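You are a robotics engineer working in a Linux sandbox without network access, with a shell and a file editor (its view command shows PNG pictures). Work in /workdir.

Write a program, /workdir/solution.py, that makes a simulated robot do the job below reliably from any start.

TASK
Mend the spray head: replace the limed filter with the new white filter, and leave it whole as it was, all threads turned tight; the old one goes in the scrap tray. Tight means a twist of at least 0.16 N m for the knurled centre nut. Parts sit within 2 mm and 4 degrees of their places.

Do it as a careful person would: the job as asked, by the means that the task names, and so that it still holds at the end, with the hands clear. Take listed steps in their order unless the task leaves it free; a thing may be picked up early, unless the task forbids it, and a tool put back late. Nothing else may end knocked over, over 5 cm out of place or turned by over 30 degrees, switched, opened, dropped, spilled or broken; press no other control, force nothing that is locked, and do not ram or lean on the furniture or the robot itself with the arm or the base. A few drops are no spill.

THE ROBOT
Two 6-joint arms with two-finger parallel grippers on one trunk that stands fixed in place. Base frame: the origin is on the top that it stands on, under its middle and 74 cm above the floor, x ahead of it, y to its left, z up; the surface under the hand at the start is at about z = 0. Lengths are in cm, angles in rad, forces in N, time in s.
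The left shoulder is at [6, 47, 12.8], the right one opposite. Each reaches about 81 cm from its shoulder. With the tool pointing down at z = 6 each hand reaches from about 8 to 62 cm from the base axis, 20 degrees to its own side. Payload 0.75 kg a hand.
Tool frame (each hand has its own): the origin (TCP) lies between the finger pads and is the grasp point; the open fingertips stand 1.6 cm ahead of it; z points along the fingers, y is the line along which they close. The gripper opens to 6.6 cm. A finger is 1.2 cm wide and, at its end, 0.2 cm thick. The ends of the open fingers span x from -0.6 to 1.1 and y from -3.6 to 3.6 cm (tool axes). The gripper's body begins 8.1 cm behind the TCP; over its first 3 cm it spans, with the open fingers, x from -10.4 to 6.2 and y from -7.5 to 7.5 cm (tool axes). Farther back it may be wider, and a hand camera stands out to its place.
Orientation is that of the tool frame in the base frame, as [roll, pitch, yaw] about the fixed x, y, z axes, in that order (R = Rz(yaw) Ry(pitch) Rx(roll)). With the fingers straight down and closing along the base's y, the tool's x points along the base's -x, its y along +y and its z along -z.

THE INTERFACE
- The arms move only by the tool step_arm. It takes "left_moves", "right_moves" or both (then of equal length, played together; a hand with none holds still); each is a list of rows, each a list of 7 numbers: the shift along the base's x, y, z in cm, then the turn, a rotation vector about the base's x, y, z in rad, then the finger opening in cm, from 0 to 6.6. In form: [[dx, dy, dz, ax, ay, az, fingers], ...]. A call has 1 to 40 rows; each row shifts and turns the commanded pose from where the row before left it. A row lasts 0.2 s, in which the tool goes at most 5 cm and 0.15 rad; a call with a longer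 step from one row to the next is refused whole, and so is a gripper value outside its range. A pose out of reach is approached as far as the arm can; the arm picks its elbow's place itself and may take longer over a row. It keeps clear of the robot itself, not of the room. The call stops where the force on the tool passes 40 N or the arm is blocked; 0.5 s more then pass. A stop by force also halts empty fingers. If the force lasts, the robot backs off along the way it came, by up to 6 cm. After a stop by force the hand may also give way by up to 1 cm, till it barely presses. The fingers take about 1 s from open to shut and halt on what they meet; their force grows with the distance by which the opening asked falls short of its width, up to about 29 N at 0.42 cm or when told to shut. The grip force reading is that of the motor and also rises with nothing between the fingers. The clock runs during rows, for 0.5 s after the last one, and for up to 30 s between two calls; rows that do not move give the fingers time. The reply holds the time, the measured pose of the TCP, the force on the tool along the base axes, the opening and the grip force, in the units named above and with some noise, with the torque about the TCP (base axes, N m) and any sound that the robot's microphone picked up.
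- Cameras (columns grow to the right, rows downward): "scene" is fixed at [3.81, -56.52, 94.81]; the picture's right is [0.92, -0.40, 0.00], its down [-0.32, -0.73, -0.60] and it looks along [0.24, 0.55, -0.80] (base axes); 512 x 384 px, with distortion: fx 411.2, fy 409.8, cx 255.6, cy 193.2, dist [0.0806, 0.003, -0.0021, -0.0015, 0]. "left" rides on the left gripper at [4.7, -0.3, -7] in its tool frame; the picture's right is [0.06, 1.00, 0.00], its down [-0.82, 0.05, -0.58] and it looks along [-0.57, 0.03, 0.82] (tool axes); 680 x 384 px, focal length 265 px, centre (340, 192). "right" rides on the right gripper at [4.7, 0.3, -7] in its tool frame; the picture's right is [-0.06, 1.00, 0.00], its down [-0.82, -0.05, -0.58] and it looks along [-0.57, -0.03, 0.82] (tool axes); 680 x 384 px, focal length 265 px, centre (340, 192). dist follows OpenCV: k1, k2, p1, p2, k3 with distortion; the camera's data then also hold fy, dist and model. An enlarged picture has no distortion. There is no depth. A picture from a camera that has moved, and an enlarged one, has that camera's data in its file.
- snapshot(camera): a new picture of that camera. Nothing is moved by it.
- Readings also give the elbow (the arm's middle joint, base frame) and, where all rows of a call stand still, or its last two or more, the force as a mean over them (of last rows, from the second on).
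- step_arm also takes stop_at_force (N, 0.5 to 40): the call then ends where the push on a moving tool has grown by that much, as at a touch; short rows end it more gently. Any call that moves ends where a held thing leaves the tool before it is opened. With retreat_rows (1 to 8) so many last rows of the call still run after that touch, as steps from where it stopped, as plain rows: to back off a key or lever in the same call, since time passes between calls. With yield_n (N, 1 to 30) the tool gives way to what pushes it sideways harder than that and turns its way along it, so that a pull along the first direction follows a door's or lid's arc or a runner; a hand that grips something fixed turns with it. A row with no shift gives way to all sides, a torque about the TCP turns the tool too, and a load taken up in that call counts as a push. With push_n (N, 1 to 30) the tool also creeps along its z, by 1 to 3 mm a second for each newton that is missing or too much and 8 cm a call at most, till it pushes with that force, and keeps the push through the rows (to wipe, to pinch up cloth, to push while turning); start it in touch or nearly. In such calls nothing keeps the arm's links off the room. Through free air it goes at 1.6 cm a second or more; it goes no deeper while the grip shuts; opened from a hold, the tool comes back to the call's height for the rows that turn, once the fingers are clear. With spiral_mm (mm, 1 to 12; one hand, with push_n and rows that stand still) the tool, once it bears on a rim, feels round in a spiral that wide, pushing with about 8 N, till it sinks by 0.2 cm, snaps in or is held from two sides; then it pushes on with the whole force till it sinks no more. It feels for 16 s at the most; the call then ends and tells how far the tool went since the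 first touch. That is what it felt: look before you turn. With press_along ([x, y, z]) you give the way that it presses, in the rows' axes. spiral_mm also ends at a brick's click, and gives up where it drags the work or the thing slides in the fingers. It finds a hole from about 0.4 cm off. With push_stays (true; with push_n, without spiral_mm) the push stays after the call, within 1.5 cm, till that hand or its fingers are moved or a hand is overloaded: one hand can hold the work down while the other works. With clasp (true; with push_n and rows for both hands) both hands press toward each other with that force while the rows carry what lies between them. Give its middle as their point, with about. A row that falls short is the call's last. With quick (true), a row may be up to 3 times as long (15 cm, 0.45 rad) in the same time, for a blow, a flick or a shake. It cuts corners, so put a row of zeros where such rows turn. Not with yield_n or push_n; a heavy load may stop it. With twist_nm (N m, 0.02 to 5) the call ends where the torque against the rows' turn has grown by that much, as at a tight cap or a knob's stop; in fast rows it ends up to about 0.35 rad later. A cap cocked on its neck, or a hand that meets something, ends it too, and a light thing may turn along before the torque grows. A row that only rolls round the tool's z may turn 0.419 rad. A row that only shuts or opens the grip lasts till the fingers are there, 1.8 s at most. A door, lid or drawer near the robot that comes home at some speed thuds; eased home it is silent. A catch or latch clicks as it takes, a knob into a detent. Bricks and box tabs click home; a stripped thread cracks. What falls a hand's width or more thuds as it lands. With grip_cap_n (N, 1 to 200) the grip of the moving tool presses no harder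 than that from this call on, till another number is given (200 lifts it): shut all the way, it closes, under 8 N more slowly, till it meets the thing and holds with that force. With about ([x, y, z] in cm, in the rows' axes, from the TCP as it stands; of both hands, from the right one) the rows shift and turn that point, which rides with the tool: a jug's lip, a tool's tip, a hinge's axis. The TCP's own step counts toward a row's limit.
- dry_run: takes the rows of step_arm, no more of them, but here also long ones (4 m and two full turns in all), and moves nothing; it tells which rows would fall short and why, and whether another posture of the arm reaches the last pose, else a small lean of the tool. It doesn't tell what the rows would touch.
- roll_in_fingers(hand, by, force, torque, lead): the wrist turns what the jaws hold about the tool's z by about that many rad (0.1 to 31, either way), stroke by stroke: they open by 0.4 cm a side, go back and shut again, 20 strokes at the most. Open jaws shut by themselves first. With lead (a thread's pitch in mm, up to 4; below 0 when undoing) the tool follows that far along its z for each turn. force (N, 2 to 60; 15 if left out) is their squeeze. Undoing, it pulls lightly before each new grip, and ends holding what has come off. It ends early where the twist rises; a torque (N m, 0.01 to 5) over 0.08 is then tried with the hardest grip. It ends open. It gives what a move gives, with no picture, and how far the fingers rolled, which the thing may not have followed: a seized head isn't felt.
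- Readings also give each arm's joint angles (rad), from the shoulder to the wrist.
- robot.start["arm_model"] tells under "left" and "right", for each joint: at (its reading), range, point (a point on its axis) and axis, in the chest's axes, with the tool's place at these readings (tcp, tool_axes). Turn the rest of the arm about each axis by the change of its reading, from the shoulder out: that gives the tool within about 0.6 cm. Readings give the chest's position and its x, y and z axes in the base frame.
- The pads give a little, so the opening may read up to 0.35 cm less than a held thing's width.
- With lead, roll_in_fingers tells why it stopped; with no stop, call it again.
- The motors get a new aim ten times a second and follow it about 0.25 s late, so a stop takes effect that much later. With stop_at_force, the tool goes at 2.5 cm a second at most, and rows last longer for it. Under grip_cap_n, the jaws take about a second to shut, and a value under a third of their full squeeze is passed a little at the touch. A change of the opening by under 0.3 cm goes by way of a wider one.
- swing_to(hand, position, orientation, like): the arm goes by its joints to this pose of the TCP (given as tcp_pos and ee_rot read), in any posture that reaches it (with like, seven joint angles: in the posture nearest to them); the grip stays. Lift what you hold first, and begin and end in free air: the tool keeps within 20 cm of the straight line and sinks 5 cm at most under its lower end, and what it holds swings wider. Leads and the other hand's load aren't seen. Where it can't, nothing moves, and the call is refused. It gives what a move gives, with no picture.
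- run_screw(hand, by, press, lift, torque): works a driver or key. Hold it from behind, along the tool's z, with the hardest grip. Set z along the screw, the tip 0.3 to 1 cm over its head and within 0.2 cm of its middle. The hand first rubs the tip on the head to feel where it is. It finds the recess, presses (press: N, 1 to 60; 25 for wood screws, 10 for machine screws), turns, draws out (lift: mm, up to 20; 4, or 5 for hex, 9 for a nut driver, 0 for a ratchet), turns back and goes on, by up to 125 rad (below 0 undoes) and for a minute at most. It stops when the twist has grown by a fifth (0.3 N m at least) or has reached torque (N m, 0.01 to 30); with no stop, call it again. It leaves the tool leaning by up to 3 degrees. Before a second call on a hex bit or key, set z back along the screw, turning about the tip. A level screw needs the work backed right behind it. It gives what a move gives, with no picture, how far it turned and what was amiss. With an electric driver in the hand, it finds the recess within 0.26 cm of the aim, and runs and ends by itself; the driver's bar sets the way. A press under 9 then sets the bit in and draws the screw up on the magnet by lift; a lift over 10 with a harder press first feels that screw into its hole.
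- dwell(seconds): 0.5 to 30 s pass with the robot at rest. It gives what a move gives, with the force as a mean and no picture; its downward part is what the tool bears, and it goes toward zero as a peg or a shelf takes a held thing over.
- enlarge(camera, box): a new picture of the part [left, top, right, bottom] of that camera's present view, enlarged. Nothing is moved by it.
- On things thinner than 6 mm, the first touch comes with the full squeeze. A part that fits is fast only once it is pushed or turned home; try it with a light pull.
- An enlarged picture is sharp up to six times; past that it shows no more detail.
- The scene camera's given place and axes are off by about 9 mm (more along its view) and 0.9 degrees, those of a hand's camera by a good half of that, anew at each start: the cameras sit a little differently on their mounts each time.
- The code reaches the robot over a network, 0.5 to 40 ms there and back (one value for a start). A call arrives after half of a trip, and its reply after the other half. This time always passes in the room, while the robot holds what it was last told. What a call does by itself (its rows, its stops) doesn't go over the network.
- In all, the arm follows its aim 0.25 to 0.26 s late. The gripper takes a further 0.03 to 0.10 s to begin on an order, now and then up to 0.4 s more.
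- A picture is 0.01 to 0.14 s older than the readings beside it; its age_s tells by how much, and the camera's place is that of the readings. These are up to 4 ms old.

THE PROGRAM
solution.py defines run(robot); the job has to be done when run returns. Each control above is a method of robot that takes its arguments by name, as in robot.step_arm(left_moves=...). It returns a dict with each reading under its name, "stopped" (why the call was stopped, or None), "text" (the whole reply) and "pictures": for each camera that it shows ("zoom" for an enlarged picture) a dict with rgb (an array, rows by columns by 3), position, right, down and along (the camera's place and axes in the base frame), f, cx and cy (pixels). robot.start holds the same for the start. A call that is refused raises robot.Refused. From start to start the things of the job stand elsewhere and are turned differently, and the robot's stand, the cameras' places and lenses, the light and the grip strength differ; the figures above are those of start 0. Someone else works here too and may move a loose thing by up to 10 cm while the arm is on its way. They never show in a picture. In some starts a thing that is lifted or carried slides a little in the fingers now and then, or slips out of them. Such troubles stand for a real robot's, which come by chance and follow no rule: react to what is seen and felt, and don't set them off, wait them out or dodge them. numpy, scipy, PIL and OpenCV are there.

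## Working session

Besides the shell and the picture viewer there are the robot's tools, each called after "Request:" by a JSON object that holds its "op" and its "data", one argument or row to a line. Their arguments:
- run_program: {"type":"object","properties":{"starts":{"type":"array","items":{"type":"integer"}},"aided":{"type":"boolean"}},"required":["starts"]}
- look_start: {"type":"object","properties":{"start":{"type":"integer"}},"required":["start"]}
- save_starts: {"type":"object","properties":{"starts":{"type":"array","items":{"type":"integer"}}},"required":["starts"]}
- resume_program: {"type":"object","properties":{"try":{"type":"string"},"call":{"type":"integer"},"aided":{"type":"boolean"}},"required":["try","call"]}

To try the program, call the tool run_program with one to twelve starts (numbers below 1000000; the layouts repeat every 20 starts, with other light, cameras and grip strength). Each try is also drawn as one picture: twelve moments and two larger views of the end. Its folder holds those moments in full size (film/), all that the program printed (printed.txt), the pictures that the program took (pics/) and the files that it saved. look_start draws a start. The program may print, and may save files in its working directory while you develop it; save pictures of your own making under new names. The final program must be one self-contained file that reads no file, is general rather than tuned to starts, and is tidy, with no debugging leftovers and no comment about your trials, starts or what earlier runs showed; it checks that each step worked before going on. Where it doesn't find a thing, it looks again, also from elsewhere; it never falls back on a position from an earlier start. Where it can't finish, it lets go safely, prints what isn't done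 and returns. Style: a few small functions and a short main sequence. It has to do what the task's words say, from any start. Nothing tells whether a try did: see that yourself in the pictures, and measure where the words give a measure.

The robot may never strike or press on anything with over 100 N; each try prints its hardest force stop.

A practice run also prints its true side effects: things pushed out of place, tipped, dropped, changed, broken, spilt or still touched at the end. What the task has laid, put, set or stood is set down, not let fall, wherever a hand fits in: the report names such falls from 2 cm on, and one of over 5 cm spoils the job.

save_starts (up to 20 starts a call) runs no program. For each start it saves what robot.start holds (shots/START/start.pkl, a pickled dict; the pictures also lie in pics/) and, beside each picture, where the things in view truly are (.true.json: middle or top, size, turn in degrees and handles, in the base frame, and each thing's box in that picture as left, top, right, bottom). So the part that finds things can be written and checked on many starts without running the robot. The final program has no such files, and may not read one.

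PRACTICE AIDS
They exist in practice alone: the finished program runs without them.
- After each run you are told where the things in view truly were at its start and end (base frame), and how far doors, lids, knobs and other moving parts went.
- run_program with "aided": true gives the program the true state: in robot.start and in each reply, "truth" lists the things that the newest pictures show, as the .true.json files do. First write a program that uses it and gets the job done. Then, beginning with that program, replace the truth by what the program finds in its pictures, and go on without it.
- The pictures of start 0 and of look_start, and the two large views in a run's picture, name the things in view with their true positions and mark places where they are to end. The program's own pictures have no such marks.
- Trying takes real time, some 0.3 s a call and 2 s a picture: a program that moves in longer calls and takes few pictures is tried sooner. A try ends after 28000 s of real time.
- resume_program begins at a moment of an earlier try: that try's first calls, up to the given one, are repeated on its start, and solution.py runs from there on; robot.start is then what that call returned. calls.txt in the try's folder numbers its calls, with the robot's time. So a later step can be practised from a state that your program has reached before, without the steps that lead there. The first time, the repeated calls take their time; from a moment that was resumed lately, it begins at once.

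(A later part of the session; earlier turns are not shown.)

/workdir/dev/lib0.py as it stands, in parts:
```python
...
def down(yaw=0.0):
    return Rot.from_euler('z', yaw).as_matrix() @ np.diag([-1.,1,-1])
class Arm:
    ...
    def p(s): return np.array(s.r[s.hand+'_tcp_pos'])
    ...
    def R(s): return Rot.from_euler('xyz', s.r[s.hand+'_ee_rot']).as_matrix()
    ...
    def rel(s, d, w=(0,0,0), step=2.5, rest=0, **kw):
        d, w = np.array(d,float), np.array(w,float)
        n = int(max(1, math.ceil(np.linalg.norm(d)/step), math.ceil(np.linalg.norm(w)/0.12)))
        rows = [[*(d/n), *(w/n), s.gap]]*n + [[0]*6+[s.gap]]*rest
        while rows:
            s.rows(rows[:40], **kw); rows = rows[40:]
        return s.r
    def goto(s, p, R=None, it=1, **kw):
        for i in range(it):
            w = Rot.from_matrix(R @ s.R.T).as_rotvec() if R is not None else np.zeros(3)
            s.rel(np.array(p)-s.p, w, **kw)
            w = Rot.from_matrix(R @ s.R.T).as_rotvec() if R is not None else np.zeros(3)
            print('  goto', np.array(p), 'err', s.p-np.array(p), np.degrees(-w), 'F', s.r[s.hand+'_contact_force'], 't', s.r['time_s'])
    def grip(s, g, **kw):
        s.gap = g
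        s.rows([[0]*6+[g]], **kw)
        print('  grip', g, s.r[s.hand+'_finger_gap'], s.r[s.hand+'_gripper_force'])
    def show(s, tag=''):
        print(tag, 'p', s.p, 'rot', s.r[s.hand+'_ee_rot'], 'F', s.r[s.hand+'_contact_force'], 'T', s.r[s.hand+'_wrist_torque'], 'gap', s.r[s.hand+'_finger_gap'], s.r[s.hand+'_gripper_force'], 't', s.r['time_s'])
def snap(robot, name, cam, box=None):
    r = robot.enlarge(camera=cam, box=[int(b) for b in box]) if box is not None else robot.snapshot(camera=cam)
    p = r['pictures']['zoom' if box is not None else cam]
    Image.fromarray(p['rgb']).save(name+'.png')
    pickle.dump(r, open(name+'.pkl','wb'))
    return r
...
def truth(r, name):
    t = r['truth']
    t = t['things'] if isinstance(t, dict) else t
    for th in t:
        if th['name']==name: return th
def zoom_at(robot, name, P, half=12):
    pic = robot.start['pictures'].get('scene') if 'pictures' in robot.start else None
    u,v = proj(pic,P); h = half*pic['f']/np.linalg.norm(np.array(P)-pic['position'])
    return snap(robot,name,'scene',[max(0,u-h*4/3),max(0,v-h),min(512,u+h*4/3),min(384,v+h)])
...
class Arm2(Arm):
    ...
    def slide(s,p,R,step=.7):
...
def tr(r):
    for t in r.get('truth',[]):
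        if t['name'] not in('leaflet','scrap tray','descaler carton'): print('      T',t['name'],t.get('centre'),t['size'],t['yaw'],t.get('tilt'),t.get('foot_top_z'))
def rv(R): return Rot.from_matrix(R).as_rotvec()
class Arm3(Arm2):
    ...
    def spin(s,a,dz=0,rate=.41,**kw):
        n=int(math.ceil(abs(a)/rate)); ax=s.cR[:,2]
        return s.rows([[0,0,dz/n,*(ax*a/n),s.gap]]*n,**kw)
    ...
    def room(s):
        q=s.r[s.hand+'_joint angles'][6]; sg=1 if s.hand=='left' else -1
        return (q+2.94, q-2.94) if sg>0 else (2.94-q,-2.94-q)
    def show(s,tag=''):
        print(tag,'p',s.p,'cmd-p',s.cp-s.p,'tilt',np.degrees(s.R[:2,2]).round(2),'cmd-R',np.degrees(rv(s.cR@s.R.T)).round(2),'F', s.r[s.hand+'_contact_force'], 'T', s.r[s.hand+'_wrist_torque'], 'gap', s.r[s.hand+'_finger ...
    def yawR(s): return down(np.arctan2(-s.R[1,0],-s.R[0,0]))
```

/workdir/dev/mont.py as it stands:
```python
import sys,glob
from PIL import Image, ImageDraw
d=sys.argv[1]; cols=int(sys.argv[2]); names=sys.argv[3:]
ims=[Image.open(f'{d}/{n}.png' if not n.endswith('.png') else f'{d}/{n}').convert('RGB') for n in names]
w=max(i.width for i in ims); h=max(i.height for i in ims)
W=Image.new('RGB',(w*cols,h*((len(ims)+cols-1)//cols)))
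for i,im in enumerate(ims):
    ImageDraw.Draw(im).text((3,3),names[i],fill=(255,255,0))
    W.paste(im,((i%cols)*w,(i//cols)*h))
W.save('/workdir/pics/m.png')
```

Request:
{"op": "run_program", "data": {
  "starts": [16],
  "aided": true
}}

```text
start 16: the program ran to its end; ended at 41 s after 43 calls; force stops 0; side effects: spray nut is still touched; picture: runs/009_start16/film.png
truly, at the start (base frame, cm): white filter middle [28.2, -4.9, 1.3], turned 21.0 degrees; chrome shell middle [30.8, 14.0, 9.3], turned -90.0 degrees; spray rose middle [30.8, 14.0, 11.1], turned -90.0 degrees; knurled centre nut middle [30.8, 14.0, 12.5], turned -90.0 degrees; scrap tray top [24.7, -20.1, 0.4], turned -86.0 degrees; scrap tray middle [24.7, -20.1, 1.5], turned -86.0 degrees; leaflet middle [54.2, 17.6, 13.3], turned -74.0 degrees
truly, at the end (base frame, cm): white filter middle [28.2, -4.9, 1.3], turned 21.0 degrees; chrome shell middle [30.8, 14.0, 9.3], turned -90.0 degrees; spray rose middle [30.8, 14.0, 11.1], turned -90.0 degrees; knurled centre nut middle [30.8, 14.0, 12.5], turned -88.0 degrees; scrap tray top [24.7, -20.1, 0.4], turned -86.0 degrees; leaflet middle [54.2, 17.6, 13.3], turned -74.0 degrees; scrap tray middle [24.7, -20.1, 1.5], turned -86.0 degrees
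 tilt [-0.12  0.13] cmd-R [-0.51 -0.45  0.2 ] F [3.9, -6.0, 4.7] T [0.29, 0.09, 0.01] gap 2.58 33.0 t 27.3
push p [30.87 14.07 14.  ] cmd-p [-0.056  0.094 -0.   ] tilt [ 0.09 -0.17] cmd-R [-0.21 -0.24  0.2 ] F [3.8, -5.4, 7.0] T [0.35, 0.09, 0.02] gap 2.58 33.4 t 28.2
push p [30.87 14.07 14.  ] cmd-p [-0.056  0.094 -0.3  ] tilt [ 0.21 -0.4 ] cmd-R [ 0.01 -0.11  0.2 ] F [3.0, -2.4, 9.4] T [0.17, 0.21, -0.02] gap 2.58 33.3 t 29.1
push p [30.87 14.08 13.99] cmd-p [-0.056  0.084 -0.59 ] tilt [ 0.48 -0.72] cmd-R [0.33 0.15 0.14] F [1.2, -1.7, 12.5] T [0.31, 0.13, 0.01] gap 2.58 32.7 t 30.0
push p [30.86 14.08 13.99] cmd-p [-0.046  0.084 -0.89 ] tilt [ 0.68 -0.93] cmd-R [0.54 0.36 0.14] F [0.4, -0.9, 14.5] T [0.25, 0.18, 0.01] gap 2.58 33.0 t 30.9
push p [30.86 14.09 13.98] cmd-p [-0.046  0.074 -1.18 ] tilt [ 0.9  -1.22] cmd-R [0.83 0.58 0.15] F [0.0, 1.0, 17.0] T [0.29, 0.17, 0.0] gap 2.58 32.7 t 31.8
push p [30.86 14.09 13.97] cmd-p [-0.046  0.074 -1.47 ] tilt [ 1.12 -1.51] cmd-R [1.12 0.79 0.21] F [-1.5, 1.0, 19.7] T [0.27, 0.14, 0.03] gap 2.58 33.2 t 32.7
 p [30.86 14.08 13.99] cmd-p [-0.046  0.084  0.61 ] tilt [ 0.48 -0.72] cmd-R [0.33 0.15 0.2 ] F [3.2, -4.5, -9.1] T [-0.27, -0.28, 0.02] gap 2.58 32.9 t 33.9
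x p [30.87 14.08 14.  ] cmd-p [0.144 0.084 0.6  ] tilt [ 0.21 -0.4 ] cmd-R [ 0.01 -0.11  0.14] F [0.2, -2.0, -9.0] T [-0.29, -0.26, -0.01] gap 2.58 33.2 t 34.8
x p [30.87 14.07 14.  ] cmd-p [0.344 0.094 0.6  ] tilt [-0.21 -0.1 ] cmd-R [-0.28 -0.54  0.26] F [-2.5, 0.5, -8.3] T [-0.23, -0.26, 0.04] gap 2.58 32.6 t 35.7
x p [30.88 14.07 14.  ] cmd-p [0.534 0.094 0.6  ] tilt [-0.35 -0.01] cmd-R [-0.38 -0.68  0.26] F [-5.3, 3.1, -7.5] T [-0.19, -0.24, 0.07] gap 2.58 33.0 t 36.6
x p [30.88 14.06 14.  ] cmd-p [0.734 0.104 0.6  ] tilt [-0.7  0.1] cmd-R [-0.48 -1.03  0.37] F [-7.5, 4.5, -5.0] T [-0.18, -0.16, 0.06] gap 2.58 33.0 t 37.5
x p [30.89 14.06 14.01] cmd-p [0.924 0.104 0.59 ] tilt [-0.97  0.21] cmd-R [-0.59 -1.3   0.48] F [-10.1, 4.3, -6.9] T [-0.1, -0.16, 0.07] gap 2.58 32.7 t 38.4
x p [30.9  14.06 14.01] cmd-p [1.114 0.104 0.59 ] tilt [-1.3   0.44] cmd-R [-0.82 -1.63  0.54] F [-11.6, 7.0, -6.2] T [-0.01, -0.16, 0.06] gap 2.58 33.1 t 39.3
x p [30.9  14.05 14.01] cmd-p [1.314 0.114 0.59 ] tilt [-1.47  0.5 ] cmd-R [-0.87 -1.8   0.65] F [-13.3, 8.0, -5.0] T [-0.09, -0.13, 0.04] gap 2.58 33.7 t 40.3
x p [30.91 14.05 14.01] cmd-p [1.504 0.114 0.59 ] tilt [-1.74  0.62] cmd-R [-0.99 -2.07  0.77] F [-15.2, 9.9, -5.0] T [0.03, -0.1, 0.07] gap 2.58 32.9 t 41.2
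```

```bash
cd /workdir; cut -c1-220 runs/009_start16/printed.txt | grep -v "  grip\|slide"
```

```text
  goto [30.86 14.1  17.  ] err [0.06 0.06 0.71] [-0.822  0.073  0.422] F [-0.1, -1.1, 2.0] t 1.8
there p [30.91 14.1  13.78] cmd-p [ 0.182 -0.016 -0.55 ] tilt [-0.21  0.1 ] cmd-R [ 0.5  -0.55 -0.26] F [0.7, -0.8, 3.0] T [0.12, 0.16, 0.04] gap 4.01 0.0 t 9.3
shut p [30.95 14.   13.72] cmd-p [ 0.142  0.084 -0.49 ] tilt [ 0.19 -0.02] cmd-R [ 0.63 -0.15 -0.15] F [3.4, -3.3, 11.4] T [0.19, 0.22, -0.04] gap 2.58 33.0 t 10.5
pull p [30.95 14.   13.72] cmd-p [ 0.142  0.084 -0.19 ] tilt [ 0.19 -0.02] cmd-R [ 0.63 -0.15 -0.15] F [1.6, -2.9, 2.4] T [-0.02, 0.03, 0.05] gap 2.58 32.8 t 11.4
pull p [30.95 14.   13.72] cmd-p [0.142 0.084 0.11 ] tilt [ 0.19 -0.02] cmd-R [ 0.63 -0.15 -0.15] F [0.8, -1.9, -2.6] T [-0.26, -0.11, 0.03] gap 2.58 32.9 t 12.3
pull p [30.95 14.   13.73] cmd-p [0.142 0.084 0.4  ] tilt [ 0.19 -0.02] cmd-R [ 0.63 -0.15 -0.15] F [1.4, -2.7, -10.0] T [-0.21, -0.23, 0.05] gap 2.58 32.9 t 13.2
pull p [30.95 14.   13.73] cmd-p [0.142 0.084 0.7  ] tilt [-0.13  0.12] cmd-R [ 0.49 -0.47 -0.09] F [2.1, -4.6, -14.9] T [-0.27, -0.29, -0.01] gap 2.58 33.3 t 14.1
pull p [30.92 14.03 13.79] cmd-p [0.172 0.054 0.94 ] tilt [-0.34  0.21] cmd-R [ 0.4  -0.69 -0.04] F [2.8, -5.0, -18.2] T [-0.28, -0.26, 0.04] gap 2.58 32.8 t 15.0
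pull p [30.86 14.05 13.94] cmd-p [0.232 0.034 1.09 ] tilt [-0.58  0.58] cmd-R [ 0.03 -0.92 -0.04] F [1.6, -3.8, -18.9] T [-0.27, -0.19, 0.01] gap 2.58 32.1 t 15.9
pull p [30.79 14.09 14.12] cmd-p [ 0.302 -0.006  1.21 ] tilt [-0.94  0.76] cmd-R [-0.15 -1.28 -0.1 ] F [0.6, -2.0, -20.1] T [-0.26, -0.21, 0.04] gap 2.58 32.7 t 16.8
pull p [30.72 14.13 14.3 ] cmd-p [ 0.372 -0.046  1.33 ] tilt [-1.2   1.08] cmd-R [-0.48 -1.55 -0.04] F [-1.8, 0.6, -21.4] T [-0.26, -0.13, 0.01] gap 2.58 32.4 t 17.7
pull p [30.69 14.16 14.47] cmd-p [ 0.402 -0.076  1.46 ] tilt [-1.28  1.27] cmd-R [-0.67 -1.63 -0.1 ] F [-0.2, 0.5, -21.2] T [-0.28, -0.07, 0.01] gap 2.57 33.1 t 18.6
   STOPPED stopped in row 2 (left hand): the held thing left the tool; the commanded pose is now the measured one
pull p [30.75 14.26 15.2 ] cmd-p [0. 0. 0.] tilt [-1.33  1.8 ] cmd-R [0. 0. 0.] F [-0.8, 0.5, -0.6] T [-0.08, -0.04, -0.01] gap 0.0 25.7 t 19.9
there p [30.93 14.06 14.07] cmd-p [-0.116  0.104  0.53 ] tilt [-0.36  0.49] cmd-R [-0.88 -0.68  0.14] F [4.0, -4.7, 1.0] T [0.15, 0.1, -0.03] gap 4.02 0.0 t 25.2
shut p [30.88 14.06 14.  ] cmd-p [-0.066  0.104  0.6  ] tilt [-0.47  0.43] cmd-R [-0.81 -0.8   0.08] F [4.2, -6.4, 1.8] T [0.21, 0.14, -0.01] gap 2.58 32.9 t 26.4
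push p [30.88 14.06 14.  ] cmd-p [-0.066  0.104  0.3  ] tilt [-0.12  0.13] cmd-R [-0.51 -0.45  0.2 ] F [3.9, -6.0, 4.7] T [0.29, 0.09, 0.01] gap 2.58 33.0 t 27.3
push p [30.87 14.07 14.  ] cmd-p [-0.056  0.094 -0.   ] tilt [ 0.09 -0.17] cmd-R [-0.21 -0.24  0.2 ] F [3.8, -5.4, 7.0] T [0.35, 0.09, 0.02] gap 2.58 33.4 t 28.2
push p [30.87 14.07 14.  ] cmd-p [-0.056  0.094 -0.3  ] tilt [ 0.21 -0.4 ] cmd-R [ 0.01 -0.11  0.2 ] F [3.0, -2.4, 9.4] T [0.17, 0.21, -0.02] gap 2.58 33.3 t 29.1
push p [30.87 14.08 13.99] cmd-p [-0.056  0.084 -0.59 ] tilt [ 0.48 -0.72] cmd-R [0.33 0.15 0.14] F [1.2, -1.7, 12.5] T [0.31, 0.13, 0.01] gap 2.58 32.7 t 30.0
push p [30.86 14.08 13.99] cmd-p [-0.046  0.084 -0.89 ] tilt [ 0.68 -0.93] cmd-R [0.54 0.36 0.14] F [0.4, -0.9, 14.5] T [0.25, 0.18, 0.01] gap 2.58 33.0 t 30.9
push p [30.86 14.09 13.98] cmd-p [-0.046  0.074 -1.18 ] tilt [ 0.9  -1.22] cmd-R [0.83 0.58 0.15] F [0.0, 1.0, 17.0] T [0.29, 0.17, 0.0] gap 2.58 32.7 t 31.8
push p [30.86 14.09 13.97] cmd-p [-0.046  0.074 -1.47 ] tilt [ 1.12 -1.51] cmd-R [1.12 0.79 0.21] F [-1.5, 1.0, 19.7] T [0.27, 0.14, 0.03] gap 2.58 33.2 t 32.7
 p [30.86 14.08 13.99] cmd-p [-0.046  0.084  0.61 ] tilt [ 0.48 -0.72] cmd-R [0.33 0.15 0.2 ] F [3.2, -4.5, -9.1] T [-0.27, -0.28, 0.02] gap 2.58 32.9 t 33.9
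x p [30.87 14.08 14.  ] cmd-p [0.144 0.084 0.6  ] tilt [ 0.21 -0.4 ] cmd-R [ 0.01 -0.11  0.14] F [0.2, -2.0, -9.0] T [-0.29, -0.26, -0.01] gap 2.58 33.2 t 34.8
x p [30.87 14.07 14.  ] cmd-p [0.344 0.094 0.6  ] tilt [-0.21 -0.1 ] cmd-R [-0.28 -0.54  0.26] F [-2.5, 0.5, -8.3] T [-0.23, -0.26, 0.04] gap 2.58 32.6 t 35.7
x p [30.88 14.07 14.  ] cmd-p [0.534 0.094 0.6  ] tilt [-0.35 -0.01] cmd-R [-0.38 -0.68  0.26] F [-5.3, 3.1, -7.5] T [-0.19, -0.24, 0.07] gap 2.58 33.0 t 36.6
x p [30.88 14.06 14.  ] cmd-p [0.734 0.104 0.6  ] tilt [-0.7  0.1] cmd-R [-0.48 -1.03  0.37] F [-7.5, 4.5, -5.0] T [-0.18, -0.16, 0.06] gap 2.58 33.0 t 37.5
x p [30.89 14.06 14.01] cmd-p [0.924 0.104 0.59 ] tilt [-0.97  0.21] cmd-R [-0.59 -1.3   0.48] F [-10.1, 4.3, -6.9] T [-0.1, -0.16, 0.07] gap 2.58 32.7 t 38.4
x p [30.9  14.06 14.01] cmd-p [1.114 0.104 0.59 ] tilt [-1.3   0.44] cmd-R [-0.82 -1.63  0.54] F [-11.6, 7.0, -6.2] T [-0.01, -0.16, 0.06] gap 2.58 33.1 t 39.3
x p [30.9  14.05 14.01] cmd-p [1.314 0.114 0.59 ] tilt [-1.47  0.5 ] cmd-R [-0.87 -1.8   0.65] F [-13.3, 8.0, -5.0] T [-0.09, -0.13, 0.04] gap 2.58 33.7 t 40.3
x p [30.91 14.05 14.01] cmd-p [1.504 0.114 0.59 ] tilt [-1.74  0.62] cmd-R [-0.99 -2.07  0.77] F [-15.2, 9.9, -5.0] T [0.03, -0.1, 0.07] gap 2.58 32.9 t 41.2
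```

```bash
cd /workdir; cat >> dev/lib0.py <<'E'
def Fz(L): return L.r[L.hand+'_contact_force'][2]
def touch(L,xy,R,zmin,step=.3,force=7):
    for i in range(40):
        e=np.r_[(np.array(xy)-L.p[:2])*.7,-step]; z0=L.p[2]
        L.rel(e,rv(R@L.R.T)*.4,rest=1); L.show('   touch')
        if Fz(L)>force or L.p[2]<zmin: break
E
cat > dev/e7.py <<'E'
def run(robot):
    L = Arm3(robot,'left')
    h = np.array([30.8+.06,14+.1,0]); R=down(-.6)
    L.goto(h+[0,0,17],R); L.grip(3.6)
    L.spin(L.room[0]-.05); R=L.yawR()
    L.slide(h+[0,0,13.9],R); L.rel([0,0,.5]); L.show('there')
    for i in range(18):
        L.grip(0); L.show('shut')
        L.spin(-5.7,.09); L.show('turned'); z0=L.p[2]; c0=L.cp[2]
        if i>=7:
            while Fz(L)>-8 and L.p[2]-z0<.5:
                L.rel([0,0,.3]); L.show('pulled')
            if L.p[2]-z0>.5:
                tr(zoom_at(robot,f'free',h+[0,0,13],5)); break
            L.rel([0,0,c0-L.cp[2]]); L.show('eased')
        L.grip(3.6)
        L.spin(5.7); L.show('back')
        e=h+[0,0,13.75+.09*(i+1)]-L.p
        L.rel(e*.7,rv(R@L.R.T)*.5)
        if i>=6: r=zoom_at(robot,f's2{i}',h+[0,0,13],5); print(i,truth(r,'knurled centre nut'))
    L.rel([0,0,3]); snap(robot,'a0','left',[240,80,440,240]); tr(zoom_at(robot,f'free2',h+[0,0,13],5))
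    L.spin(3.1); R=down(-.3)
    L.goto([27,25,17],R); L.goto([27,25,4],R); L.show()
    touch(L,[27,25],R,1.0); tr(zoom_at(robot,f'n0',[27,25,1],5)); L.grip(4); L.rel([0,0,5]); snap(robot,'a1','left'); snap(robot,'a1z','left',[270,50,410,160])
    L.grip(6.6); L.goto([27,25,17],R); L.goto(h+[0,0,17],R); snap(robot,'a2z','left',[250,50,430,190]);
E
cat dev/lib0.py dev/e7.py > solution.py
```

```text
(no output)
```

Request:
{"op": "run_program", "data": {
  "starts": [16],
  "aided": true
}}

```text
start 16: the program ran to its end; ended at 107 s after 77 calls; force stops 0; side effects: none; picture: runs/010_start16/film.png
truly, at the start (base frame, cm): white filter middle [28.2, -4.9, 1.3], turned 21.0 degrees; chrome shell middle [30.8, 14.0, 9.3], turned -90.0 degrees; spray rose middle [30.8, 14.0, 11.1], turned -90.0 degrees; knurled centre nut middle [30.8, 14.0, 12.5], turned -90.0 degrees; scrap tray top [24.7, -20.1, 0.4], turned -86.0 degrees; scrap tray middle [24.7, -20.1, 1.5], turned -86.0 degrees; leaflet middle [54.2, 17.6, 13.3], turned -74.0 degrees
truly, at the end (base frame, cm): white filter middle [28.2, -4.9, 1.3], turned 21.0 degrees; chrome shell middle [30.8, 14.0, 9.3], turned -90.0 degrees; spray rose middle [30.8, 14.0, 11.1], turned -90.0 degrees; knurled centre nut middle [27.0, 24.9, 0.7], turned -124.0 degrees; scrap tray top [24.7, -20.1, 0.4], turned -86.0 degrees; leaflet middle [54.2, 17.6, 13.3], turned -74.0 degrees; scrap tray middle [24.7, -20.1, 1.5], turned -86.0 degrees
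5.11] cmd-p [ 0.2    0.019 -1.297] tilt [ 0.9 -1.2] cmd-R [0.78 0.22 0.14] F [0.2, -0.7, 2.8] T [0.11, 0.06, -0.06] gap 2.53 33.7 t 90.4
   touch p [26.84 25.23  4.52] cmd-p [ 0.282 -0.178 -1.007] tilt [ 0.37 -0.75] cmd-R [ 0.8   0.05 -0.06] F [-1.5, 1.2, 0.7] T [0.01, 0.02, 0.03] gap 2.53 32.6 t 91.3
   touch p [26.73 25.32  4.03] cmd-p [ 0.504 -0.429 -0.817] tilt [-0.19 -0.04] cmd-R [ 0.39 -0.37 -0.26] F [-3.2, 2.4, 0.8] T [0.09, 0.12, -0.01] gap 2.53 32.9 t 92.2
   touch p [26.9  25.18  3.66] cmd-p [ 0.523 -0.513 -0.747] tilt [-0.19  0.15] cmd-R [ 0.22 -0.45 -0.16] F [-3.4, 3.7, 0.3] T [0.13, 0.12, -0.01] gap 2.53 33.4 t 93.1
   touch p [27.02 25.02  3.37] cmd-p [ 0.473 -0.479 -0.757] tilt [-0.08  0.12] cmd-R [ 0.19 -0.41 -0.24] F [-3.1, 4.2, 1.4] T [0.11, 0.13, 0.02] gap 2.53 32.5 t 94.0
   touch p [27.08 24.91  3.24] cmd-p [ 0.399 -0.383 -0.927] tilt [ 0.1  -0.07] cmd-R [ 0.33 -0.26 -0.32] F [-1.5, 2.8, 2.5] T [0.11, 0.12, 0.02] gap 2.53 33.6 t 95.0
   touch p [27.26 24.77  2.94] cmd-p [ 0.163 -0.18  -0.927] tilt [ 0.34 -0.26] cmd-R [ 0.55  0.02 -0.39] F [-0.9, 0.0, 1.9] T [0.1, 0.14, 0.05] gap 2.53 32.7 t 95.9
   touch p [27.18 24.85  2.76] cmd-p [ 0.061 -0.099 -1.047] tilt [ 0.42 -0.4 ] cmd-R [ 0.79  0.23 -0.47] F [1.9, -1.2, 2.3] T [0.11, 0.15, 0.01] gap 2.53 33.4 t 96.8
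   touch p [27.1  24.94  2.42] cmd-p [ 0.015 -0.084 -1.007] tilt [ 0.21 -0.28] cmd-R [ 0.83  0.19 -0.15] F [0.3, -0.9, 3.5] T [0.12, 0.08, 0.01] gap 2.53 33.4 t 97.7
   touch p [27.   24.97  2.15] cmd-p [ 0.045 -0.072 -1.037] tilt [ 0.19 -0.16] cmd-R [ 0.82  0.25 -0.07] F [1.0, -1.1, 2.7] T [0.11, 0.14, -0.01] gap 2.53 33.6 t 98.6
   touch p [26.93 25.02  1.98] cmd-p [ 0.115 -0.101 -1.167] tilt [ 0.19 -0.16] cmd-R [0.88 0.33 0.01] F [1.3, -0.5, 2.0] T [0.12, 0.1, -0.02] gap 2.53 33.3 t 99.5
   touch p [26.95 25.03  1.72] cmd-p [ 0.144 -0.125 -1.207] tilt [ 0.19 -0.16] cmd-R [0.94 0.41 0.09] F [-0.9, -0.6, 7.3] T [0.07, 0.13, -0.02] gap 2.53 32.9 t 100.4
      T white filter [28.2, -4.9, 1.3] [3.3, 3.3, 2.5] 21.0 0 [0.0, 2.5]
      T chrome shell [30.8, 14.0, 9.3] [5.4, 5.4, 3.0] -90.0 0 [7.8, 10.8]
      T spray rose [30.8, 14.0, 11.1] [5.5, 5.5, 1.4] -90.0 0 [10.4, 11.8]
      T knurled centre nut [27.0, 24.9, 0.7] [2.7, 2.7, 1.4] -124.0 0 [0.0, 1.4]
  grip 4 4.04 0.0
  grip 6.6 6.62 0.1
  goto [27 25 17] err [ 0.31 -0.32 -0.45] [-0.032  0.01   0.367] F [-0.2, -1.1, -3.3] t 105.5
  goto [30.86 14.1  17.  ] err [-0.04  0.2   0.89] [-1.134 -1.028 -0.043] F [-3.3, 5.5, -2.3] t 107.0
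```

```bash
cd /workdir; cut -c1-200 runs/010_start16/printed.txt | grep -v "  grip\|slide\|shut"; tail -3 runs/010_start16/calls.txt; python3 dev/mont.py runs/010_start16 3 free free2 a0 n0 a1 a1z a2z
```

```text
  goto [30.86 14.1  17.  ] err [0.11 0.   0.52] [-0.758  0.168  0.423] F [-1.6, 0.9, 0.2] t 2.0
there p [30.81 14.21 13.91] cmd-p [ 0.194 -0.142 -0.11 ] tilt [-0.1   0.34] cmd-R [-1.67 -0.22  0.45] F [-1.7, 2.1, -1.5] T [-0.1, -0.11, 0.0] gap 3.61 0.1 t 12.3
turned p [30.76 14.24 13.98] cmd-p [ 0.244 -0.172 -0.09 ] tilt [ 0.27 -0.15] cmd-R [-1.19  0.16  0.78] F [-1.2, 0.2, -5.0] T [-0.27, -0.12, -0.04] gap 2.58 33.9 t 16.6
back p [30.85 14.43 14.13] cmd-p [ 0.154 -0.362 -0.24 ] tilt [-0.5   0.48] cmd-R [-1.82 -0.62 -0.69] F [-3.8, 4.1, -1.4] T [-0.04, 0.0, 0.01] gap 3.56 0.0 t 20.8
turned p [30.81 14.14 14.06] cmd-p [ 0.201 -0.303 -0.283] tilt [ 0.48 -0.26] cmd-R [-1.32  0.14  0.86] F [-4.1, 4.2, -0.2] T [-0.01, -0.21, -0.02] gap 2.6 32.6 t 25.7
back p [30.82 14.25 14.02] cmd-p [ 0.191 -0.413 -0.243] tilt [-0.19  0.03] cmd-R [-1.61 -0.56 -0.9 ] F [-2.3, 3.7, -1.4] T [-0.02, 0.05, 0.03] gap 3.56 0.1 t 29.9
turned p [30.78 14.2  14.11] cmd-p [ 0.259 -0.468 -0.306] tilt [0.27 0.21] cmd-R [-1.81 -0.17  0.23] F [-5.0, 7.2, -1.8] T [-0.11, -0.13, -0.02] gap 2.58 33.0 t 35.2
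back p [30.85 14.05 14.11] cmd-p [ 0.189 -0.318 -0.306] tilt [-0.15 -0.  ] cmd-R [-1.59 -0.6  -0.96] F [-3.3, 4.3, 0.3] T [-0.07, -0.08, 0.01] gap 3.56 0.1 t 39.5
turned p [30.84 14.05 14.19] cmd-p [ 0.206 -0.283 -0.359] tilt [ 0.9  -0.43] cmd-R [-1.17  0.4   0.7 ] F [-3.2, 5.2, -2.8] T [-0.09, -0.16, -0.02] gap 2.55 32.6 t 44.4
back p [30.89 14.12 14.24] cmd-p [ 0.156 -0.353 -0.409] tilt [-0.08  0.18] cmd-R [-1.77 -0.6  -0.87] F [-1.9, 1.8, 0.4] T [0.06, 0.06, 0.02] gap 3.6 0.1 t 48.6
turned p [30.85 13.97 14.31] cmd-p [ 0.175 -0.217 -0.48 ] tilt [ 0.93 -0.55] cmd-R [-1.15  0.4   1.05] F [-1.6, 2.3, -2.9] T [-0.11, -0.2, 0.04] gap 2.51 32.8 t 53.5
back p [30.85 14.1  14.23] cmd-p [ 0.175 -0.347 -0.4  ] tilt [-0.08  0.09] cmd-R [-1.77 -0.63 -0.53] F [-3.1, 3.6, -1.0] T [-0.03, 0.01, 0.05] gap 3.64 0.0 t 57.9
turned p [30.83 14.06 14.31] cmd-p [ 0.202 -0.307 -0.411] tilt [ 0.52 -0.01] cmd-R [-1.72 -0.06  0.51] F [-4.8, 5.9, -0.5] T [-0.19, -0.14, -0.01] gap 2.51 32.9 t 62.9
back p [30.82 14.14 14.36] cmd-p [ 0.212 -0.387 -0.461] tilt [ 0.11 -0.04] cmd-R [-1.68 -0.49 -0.79] F [-3.2, 4.3, -1.3] T [-0.02, -0.01, 0.01] gap 3.59 0.0 t 67.1
turned p [30.87 14.06 14.48] cmd-p [ 0.19  -0.335 -0.54 ] tilt [ 0.61 -0.28] cmd-R [-1.43  0.09  0.45] F [-3.8, 4.1, -2.0] T [-0.12, -0.11, 0.02] gap 2.52 33.1 t 72.0
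back p [30.86 13.88 14.39] cmd-p [ 0.2   -0.155 -0.45 ] tilt [-0.02 -0.03] cmd-R [-1.68 -0.57 -0.96] F [-1.4, 2.6, -0.9] T [0.03, -0.02, 0.01] gap 3.62 0.1 t 76.2
6 {'name': 'knurled centre nut', 'centre': [30.8, 14.0, 13.2], 'size': [2.7, 2.7, 1.4], 'yaw': 36.0, 'tilt': 0, 'foot_top_z': [12.5, 13.9]}
turned p [30.83 14.02 14.46] cmd-p [ 0.23  -0.141 -0.437] tilt [ 0.57 -0.54] cmd-R [-1.16  0.04  0.62] F [-2.2, 2.8, -2.9] T [-0.16, -0.1, 0.04] gap 2.53 33.0 t 81.5
pulled p [30.82 14.06 14.75] cmd-p [ 0.24  -0.181 -0.427] tilt [ 0.52 -0.37] cmd-R [-1.33 -0.02  0.22] F [-3.5, 5.1, -1.9] T [-0.14, -0.06, -0.01] gap 2.53 32.7 t 82.2
pulled p [30.84 14.05 14.97] cmd-p [ 0.22  -0.171 -0.347] tilt [ 0.34 -0.19] cmd-R [-1.51 -0.2   0.23] F [-3.3, 4.6, -2.5] T [-0.13, -0.09, 0.03] gap 2.53 32.8 t 82.9
      T white filter [28.2, -4.9, 1.3] [3.3, 3.3, 2.5] 21.0 0 [0.0, 2.5]
      T chrome shell [30.8, 14.0, 9.3] [5.4, 5.4, 3.0] -90.0 0 [7.8, 10.8]
      T spray rose [30.8, 14.0, 11.1] [5.5, 5.5, 1.4] -90.0 0 [10.4, 11.8]
      T knurled centre nut [30.8, 14.1, 14.0] [2.7, 2.7, 1.4] 1.0 1 [13.2, 14.7]
      T white filter [28.2, -4.9, 1.3] [3.3, 3.3, 2.5] 21.0 0 [0.0, 2.5]
      T chrome shell [30.8, 14.0, 9.3] [5.4, 5.4, 3.0] -90.0 0 [7.8, 10.8]
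      T spray rose [30.8, 14.0, 11.1] [5.5, 5.5, 1.4] -90.0 0 [10.4, 11.8]
      T knurled centre nut [30.8, 14.0, 16.4] [2.7, 2.7, 1.4] 1.0 0 [15.7, 17.1]
  goto [27 25 17] err [ 0.17 -0.14  0.57] [ 1.276 -1.011 -1.172] F [2.7, -4.2, 2.0] t 88.7
  goto [27 25  4] err [-0.26  0.11  1.11] [-1.205 -0.891  0.472] F [0.2, -0.7, 2.8] t 90.4
 p [26.74 25.11  5.11] cmd-p [ 0.2    0.019 -1.297] tilt [ 0.9 -1.2] cmd-R [0.78 0.22 0.14] F [0.2, -0.7, 2.8] T [0.11, 0.06, -0.06] gap 2.53 33.7 t 90.4
   touch p [26.84 25.23  4.52] cmd-p [ 0.282 -0.178 -1.007] tilt [ 0.37 -0.75] cmd-R [ 0.8   0.05 -0.06] F [-1.5, 1.2, 0.7] T [0.01, 0.02, 0.03] gap 2.53 32.6 t 91.3
   touch p [26.73 25.32  4.03] cmd-p [ 0.504 -0.429 -0.817] tilt [-0.19 -0.04] cmd-R [ 0.39 -0.37 -0.26] F [-3.2, 2.4, 0.8] T [0.09, 0.12, -0.01] gap 2.53 32.9 t 92.2
   touch p [26.9  25.18  3.66] cmd-p [ 0.523 -0.513 -0.747] tilt [-0.19  0.15] cmd-R [ 0.22 -0.45 -0.16] F [-3.4, 3.7, 0.3] T [0.13, 0.12, -0.01] gap 2.53 33.4 t 93.1
   touch p [27.02 25.02  3.37] cmd-p [ 0.473 -0.479 -0.757] tilt [-0.08  0.12] cmd-R [ 0.19 -0.41 -0.24] F [-3.1, 4.2, 1.4] T [0.11, 0.13, 0.02] gap 2.53 32.5 t 94.0
   touch p [27.08 24.91  3.24] cmd-p [ 0.399 -0.383 -0.927] tilt [ 0.1  -0.07] cmd-R [ 0.33 -0.26 -0.32] F [-1.5, 2.8, 2.5] T [0.11, 0.12, 0.02] gap 2.53 33.6 t 95.0
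   touch p [27.26 24.77  2.94] cmd-p [ 0.163 -0.18  -0.927] tilt [ 0.34 -0.26] cmd-R [ 0.55  0.02 -0.39] F [-0.9, 0.0, 1.9] T [0.1, 0.14, 0.05] gap 2.53 32.7 t 95.9
   touch p [27.18 24.85  2.76] cmd-p [ 0.061 -0.099 -1.047] tilt [ 0.42 -0.4 ] cmd-R [ 0.79  0.23 -0.47] F [1.9, -1.2, 2.3] T [0.11, 0.15, 0.01] gap 2.53 33.4 t 96.8
   touch p [27.1  24.94  2.42] cmd-p [ 0.015 -0.084 -1.007] tilt [ 0.21 -0.28] cmd-R [ 0.83  0.19 -0.15] F [0.3, -0.9, 3.5] T [0.12, 0.08, 0.01] gap 2.53 33.4 t 97.7
   touch p [27.   24.97  2.15] cmd-p [ 0.045 -0.072 -1.037] tilt [ 0.19 -0.16] cmd-R [ 0.82  0.25 -0.07] F [1.0, -1.1, 2.7] T [0.11, 0.14, -0.01] gap 2.53 33.6 t 98.6
   touch p [26.93 25.02  1.98] cmd-p [ 0.115 -0.101 -1.167] tilt [ 0.19 -0.16] cmd-R [0.88 0.33 0.01] F [1.3, -0.5, 2.0] T [0.12, 0.1, -0.02] gap 2.53 33.3 t 99.5
   touch p [26.95 25.03  1.72] cmd-p [ 0.144 -0.125 -1.207] tilt [ 0.19 -0.16] cmd-R [0.94 0.41 0.09] F [-0.9, -0.6, 7.3] T [0.07, 0.13, -0.02] gap 2.53 32.9 t 100.4
      T white filter [28.2, -4.9, 1.3] [3.3, 3.3, 2.5] 21.0 0 [0.0, 2.5]
      T chrome shell [30.8, 14.0, 9.3] [5.4, 5.4, 3.0] -90.0 0 [7.8, 10.8]
      T spray rose [30.8, 14.0, 11.1] [5.5, 5.5, 1.4] -90.0 0 [10.4, 11.8]
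      T knurled centre nut [27.0, 24.9, 0.7] [2.7, 2.7, 1.4] -124.0 0 [0.0, 1.4]
  goto [27 25 17] err [ 0.31 -0.32 -0.45] [-0.032  0.01   0.367] F [-0.2, -1.1, -3.3] t 105.5
  goto [30.86 14.1  17.  ] err [-0.04  0.2   0.89] [-1.134 -1.028 -0.043] F [-3.3, 5.5, -2.3] t 107.0
75 105.5 s step_arm
76 107.0 s step_arm
77 107.0 s enlarge
```

View /workdir/pics/m.png

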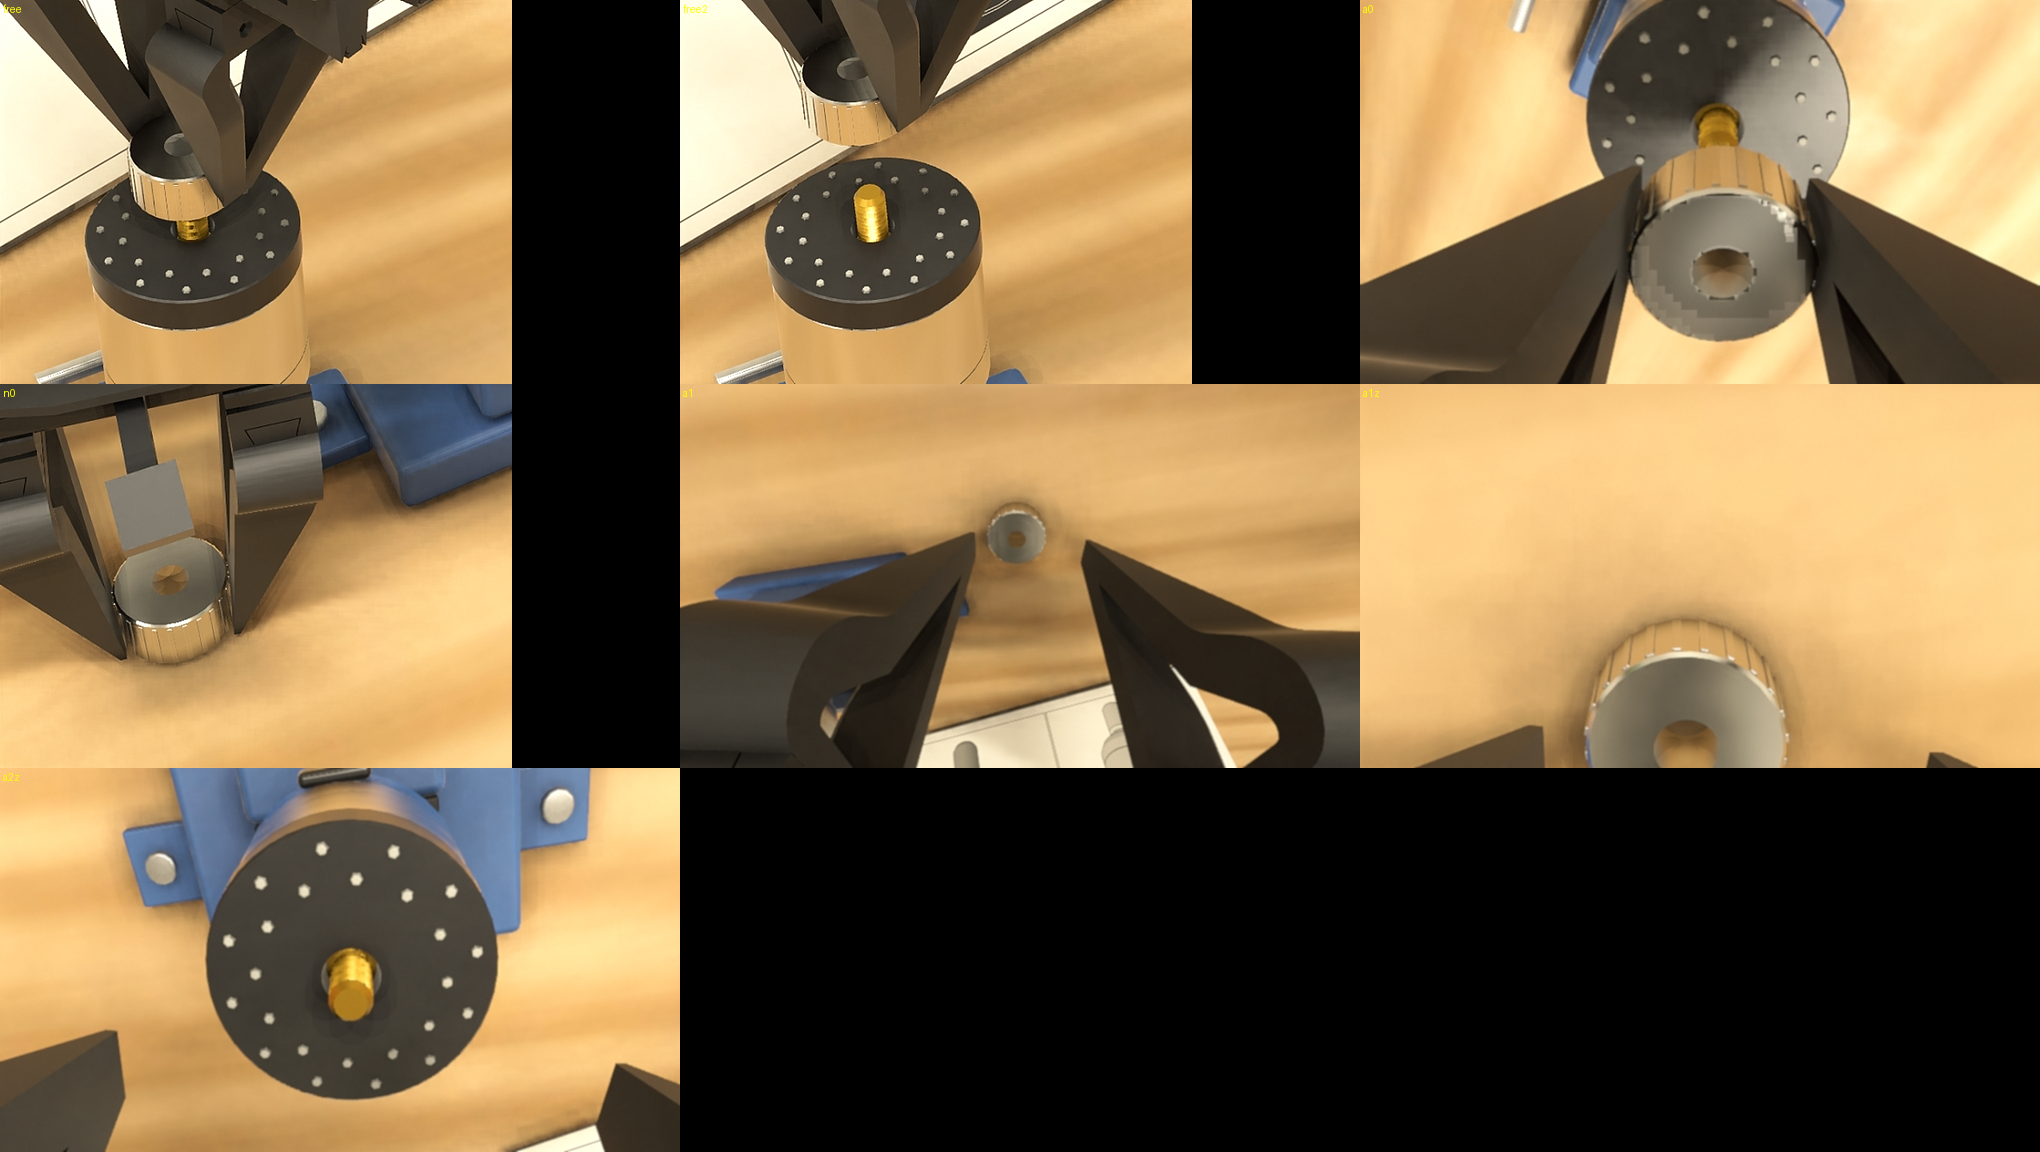

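```bash
cd /workdir; python3 - <<'E'
s=open('dev/lib0.py').read()
s=s.replace("pic = robot.start['pictures'].get('scene') if 'pictures' in robot.start else None","pic = robot.start['pictures'].get('scene') or robot.snapshot(camera='scene')['pictures']['scene']; robot.start['pictures']['scene']=pic")
open('dev/lib0.py','w').write(s)
E
cat > dev/e8.py <<'E'
def run(robot):
    L = Arm3(robot,'left'); L.gap=6.6
    h = np.array([30.8+.06,14+.1,0]); R=down(-.3)
    def take(name,z,spot,gap,zt,first=False):
        L.grip(gap)
        if not first: L.goto(h+[0,0,17.5],R)
        snap(robot,name+'_a','left',[250,30,430,190])
        L.slide(h+[0,0,z],R); L.show('there'); snap(robot,name+'_b','left',[200,60,480,280])
        L.grip(0); L.show('shut'); tr(zoom_at(robot,name+'_s',h+[0,0,11],5))
        L.slide(h+[0,0,zt],R); L.show('up'); snap(robot,name+'_c','left',[200,60,480,280]); snap(robot,name+'_c2','left'); tr(zoom_at(robot,name+'_s2',h+[0,0,12],6))
        L.goto([*spot,zt],R); L.goto([*spot,2.6],R)
        touch(L,spot,R,1.0,step=.4); L.grip(6.6); L.rel([0,0,5]); snap(robot,name+'_d','left',[230,50,450,230]); tr(zoom_at(robot,name+'_s3',[*spot,1],6))
        L.goto([*spot,17.5],R)
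    take('rose',12.6,[33,27],6.6,17,True)
    take('shell',10.5,[25,33],6.6,17.5)
    take('filter',10.2,[20,22],4.4,17.5)
    L.goto(h+[0,0,17.5],R); snap(robot,'body_a','left',[250,30,430,190]); tr(zoom_at(robot,'body_s',h+[0,0,10],4))
    L.goto(h+[-9,0,15],down(0)); snap(robot,'body_b','left',[250,140,430,320])
E
cat dev/lib0.py dev/e8.py > solution.py
```

```text
(no output)
```

Request:
{"op": "resume_program", "data": {
  "try": "runs/010_start16",
  "call": 76,
  "aided": true
}}

```text
start 16: the program ran to its end; ended at 230 s after 129 calls; force stops 0; side effects: none; picture: runs/011_start16/film.png
truly, at the start (base frame, cm): white filter middle [28.2, -4.9, 1.3], turned 21.0 degrees; chrome shell middle [30.8, 14.0, 9.3], turned -90.0 degrees; spray rose middle [30.8, 14.0, 11.1], turned -90.0 degrees; knurled centre nut middle [30.8, 14.0, 12.5], turned -90.0 degrees; scrap tray top [24.7, -20.1, 0.4], turned -86.0 degrees; scrap tray middle [24.7, -20.1, 1.5], turned -86.0 degrees; leaflet middle [54.2, 17.6, 13.3], turned -74.0 degrees
truly, at the end (base frame, cm): white filter middle [28.2, -4.9, 1.3], turned 21.0 degrees; chrome shell middle [24.5, 33.2, 1.5], turned -90.0 degrees; spray rose middle [33.0, 26.8, 0.7], turned -90.0 degrees; knurled centre nut middle [27.0, 24.9, 0.7], turned -123.0 degrees; limed filter middle [19.9, 21.9, 1.3], turned -90.0 degrees; scrap tray top [24.7, -20.1, 0.4], turned -86.0 degrees; scrap tray middle [24.7, -20.1, 1.5], turned -86.0 degrees; leaflet middle [54.2, 17.6, 13.3], turned -74.0 degrees
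F [-0.8, -0.2, -3.2]
    slide [30.93 14.05 16.78] lat [ 0.07 -0.05] [-0.02  0.01 -0.03] F [-0.1, -0.7, -3.7]
    slide [30.94 14.1  17.47] lat [0.08 0.  ] [ 0.12  0.08 -0.03] F [-0.7, -0.8, -4.1]
up p [30.94 14.1  17.47] cmd-p [-0.157  0.362  1.38 ] tilt [-0.08  0.12] cmd-R [-1.78 -1.3   0.46] F [-0.7, -0.8, -4.1] T [-0.15, -0.1, 0.04] gap 3.09 33.5 t 215.3
      T white filter [28.2, -4.9, 1.3] [3.3, 3.3, 2.5] 21.0 0 [0.0, 2.5]
      T chrome shell [24.5, 33.2, 1.5] [5.4, 5.4, 3.0] -90.0 0 [0.0, 3.0]
      T spray rose [33.0, 26.8, 0.7] [5.5, 5.5, 1.4] -90.0 0 [0.0, 1.4]
      T knurled centre nut [27.0, 24.9, 0.7] [2.7, 2.7, 1.4] -123.0 0 [0.0, 1.4]
      T limed filter [30.9, 14.0, 16.5] [3.3, 3.3, 2.5] -90.0 0 [15.2, 17.7]
  goto [20.  22.  17.5] err [ 0.4  -0.19  1.44] [-1.145 -1.089  0.587] F [3.1, -4.4, 1.3] t 217.6
  goto [20.  22.   2.6] err [-0.36  0.15  0.74] [-1.091 -0.502 -0.04 ] F [0.1, -0.1, 2.2] t 219.5
   touch p [19.71 22.21  2.72] cmd-p [-0.015  0.237 -0.58 ] tilt [ 0.24 -0.59] cmd-R [ 0.39  0.23 -0.02] F [-1.1, 0.1, 2.8] T [0.14, 0.08, 0.06] gap 3.09 33.3 t 220.4
   touch p [19.74 22.29  2.29] cmd-p [ 0.158  0.01  -0.55 ] tilt [-0.03 -0.09] cmd-R [0.12 0.06 0.02] F [-3.8, 4.9, 3.8] T [0.12, 0.02, 0.02] gap 3.09 33.0 t 221.3
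   touch p [19.9  21.99  2.28] cmd-p [ 0.18   0.107 -0.94 ] tilt [ 0.05 -0.23] cmd-R [0.3  0.13 0.06] F [-4.6, 8.9, 15.1] T [0.42, 0.23, 0.02] gap 3.1 32.8 t 222.3
  grip 6.6 6.59 0.0
      T white filter [28.2, -4.9, 1.3] [3.3, 3.3, 2.5] 21.0 0 [0.0, 2.5]
      T chrome shell [24.5, 33.2, 1.5] [5.4, 5.4, 3.0] -90.0 0 [0.0, 3.0]
      T spray rose [33.0, 26.8, 0.7] [5.5, 5.5, 1.4] -90.0 0 [0.0, 1.4]
      T knurled centre nut [27.0, 24.9, 0.7] [2.7, 2.7, 1.4] -123.0 0 [0.0, 1.4]
      T limed filter [19.9, 21.9, 1.3] [3.3, 3.3, 2.5] -90.0 0 [0.0, 2.5]
  goto [20.  22.  17.5] err [ 0.21 -0.21 -0.26] [ 0.073  0.157 -0.206] F [-0.3, -0.9, -3.2] t 226.2
  goto [30.86 14.1  17.5 ] err [-0.41  0.13  0.81] [-1.25  -0.634  0.072] F [-3.3, 5.0, -1.4] t 227.9
      T white filter [28.2, -4.9, 1.3] [3.3, 3.3, 2.5] 21.0 0 [0.0, 2.5]
      T chrome shell [24.5, 33.2, 1.5] [5.4, 5.4, 3.0] -90.0 0 [0.0, 3.0]
      T spray rose [33.0, 26.8, 0.7] [5.5, 5.5, 1.4] -90.0 0 [0.0, 1.4]
      T knurled centre nut [27.0, 24.9, 0.7] [2.7, 2.7, 1.4] -123.0 0 [0.0, 1.4]
      T limed filter [19.9, 21.9, 1.3] [3.3, 3.3, 2.5] -90.0 0 [0.0, 2.5]
  goto [21.86 14.1  15.  ] err [ 0.7  -0.17 -0.51] [ 1.409  0.285 -0.095] F [3.3, -5.3, 0.7] t 229.6
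```

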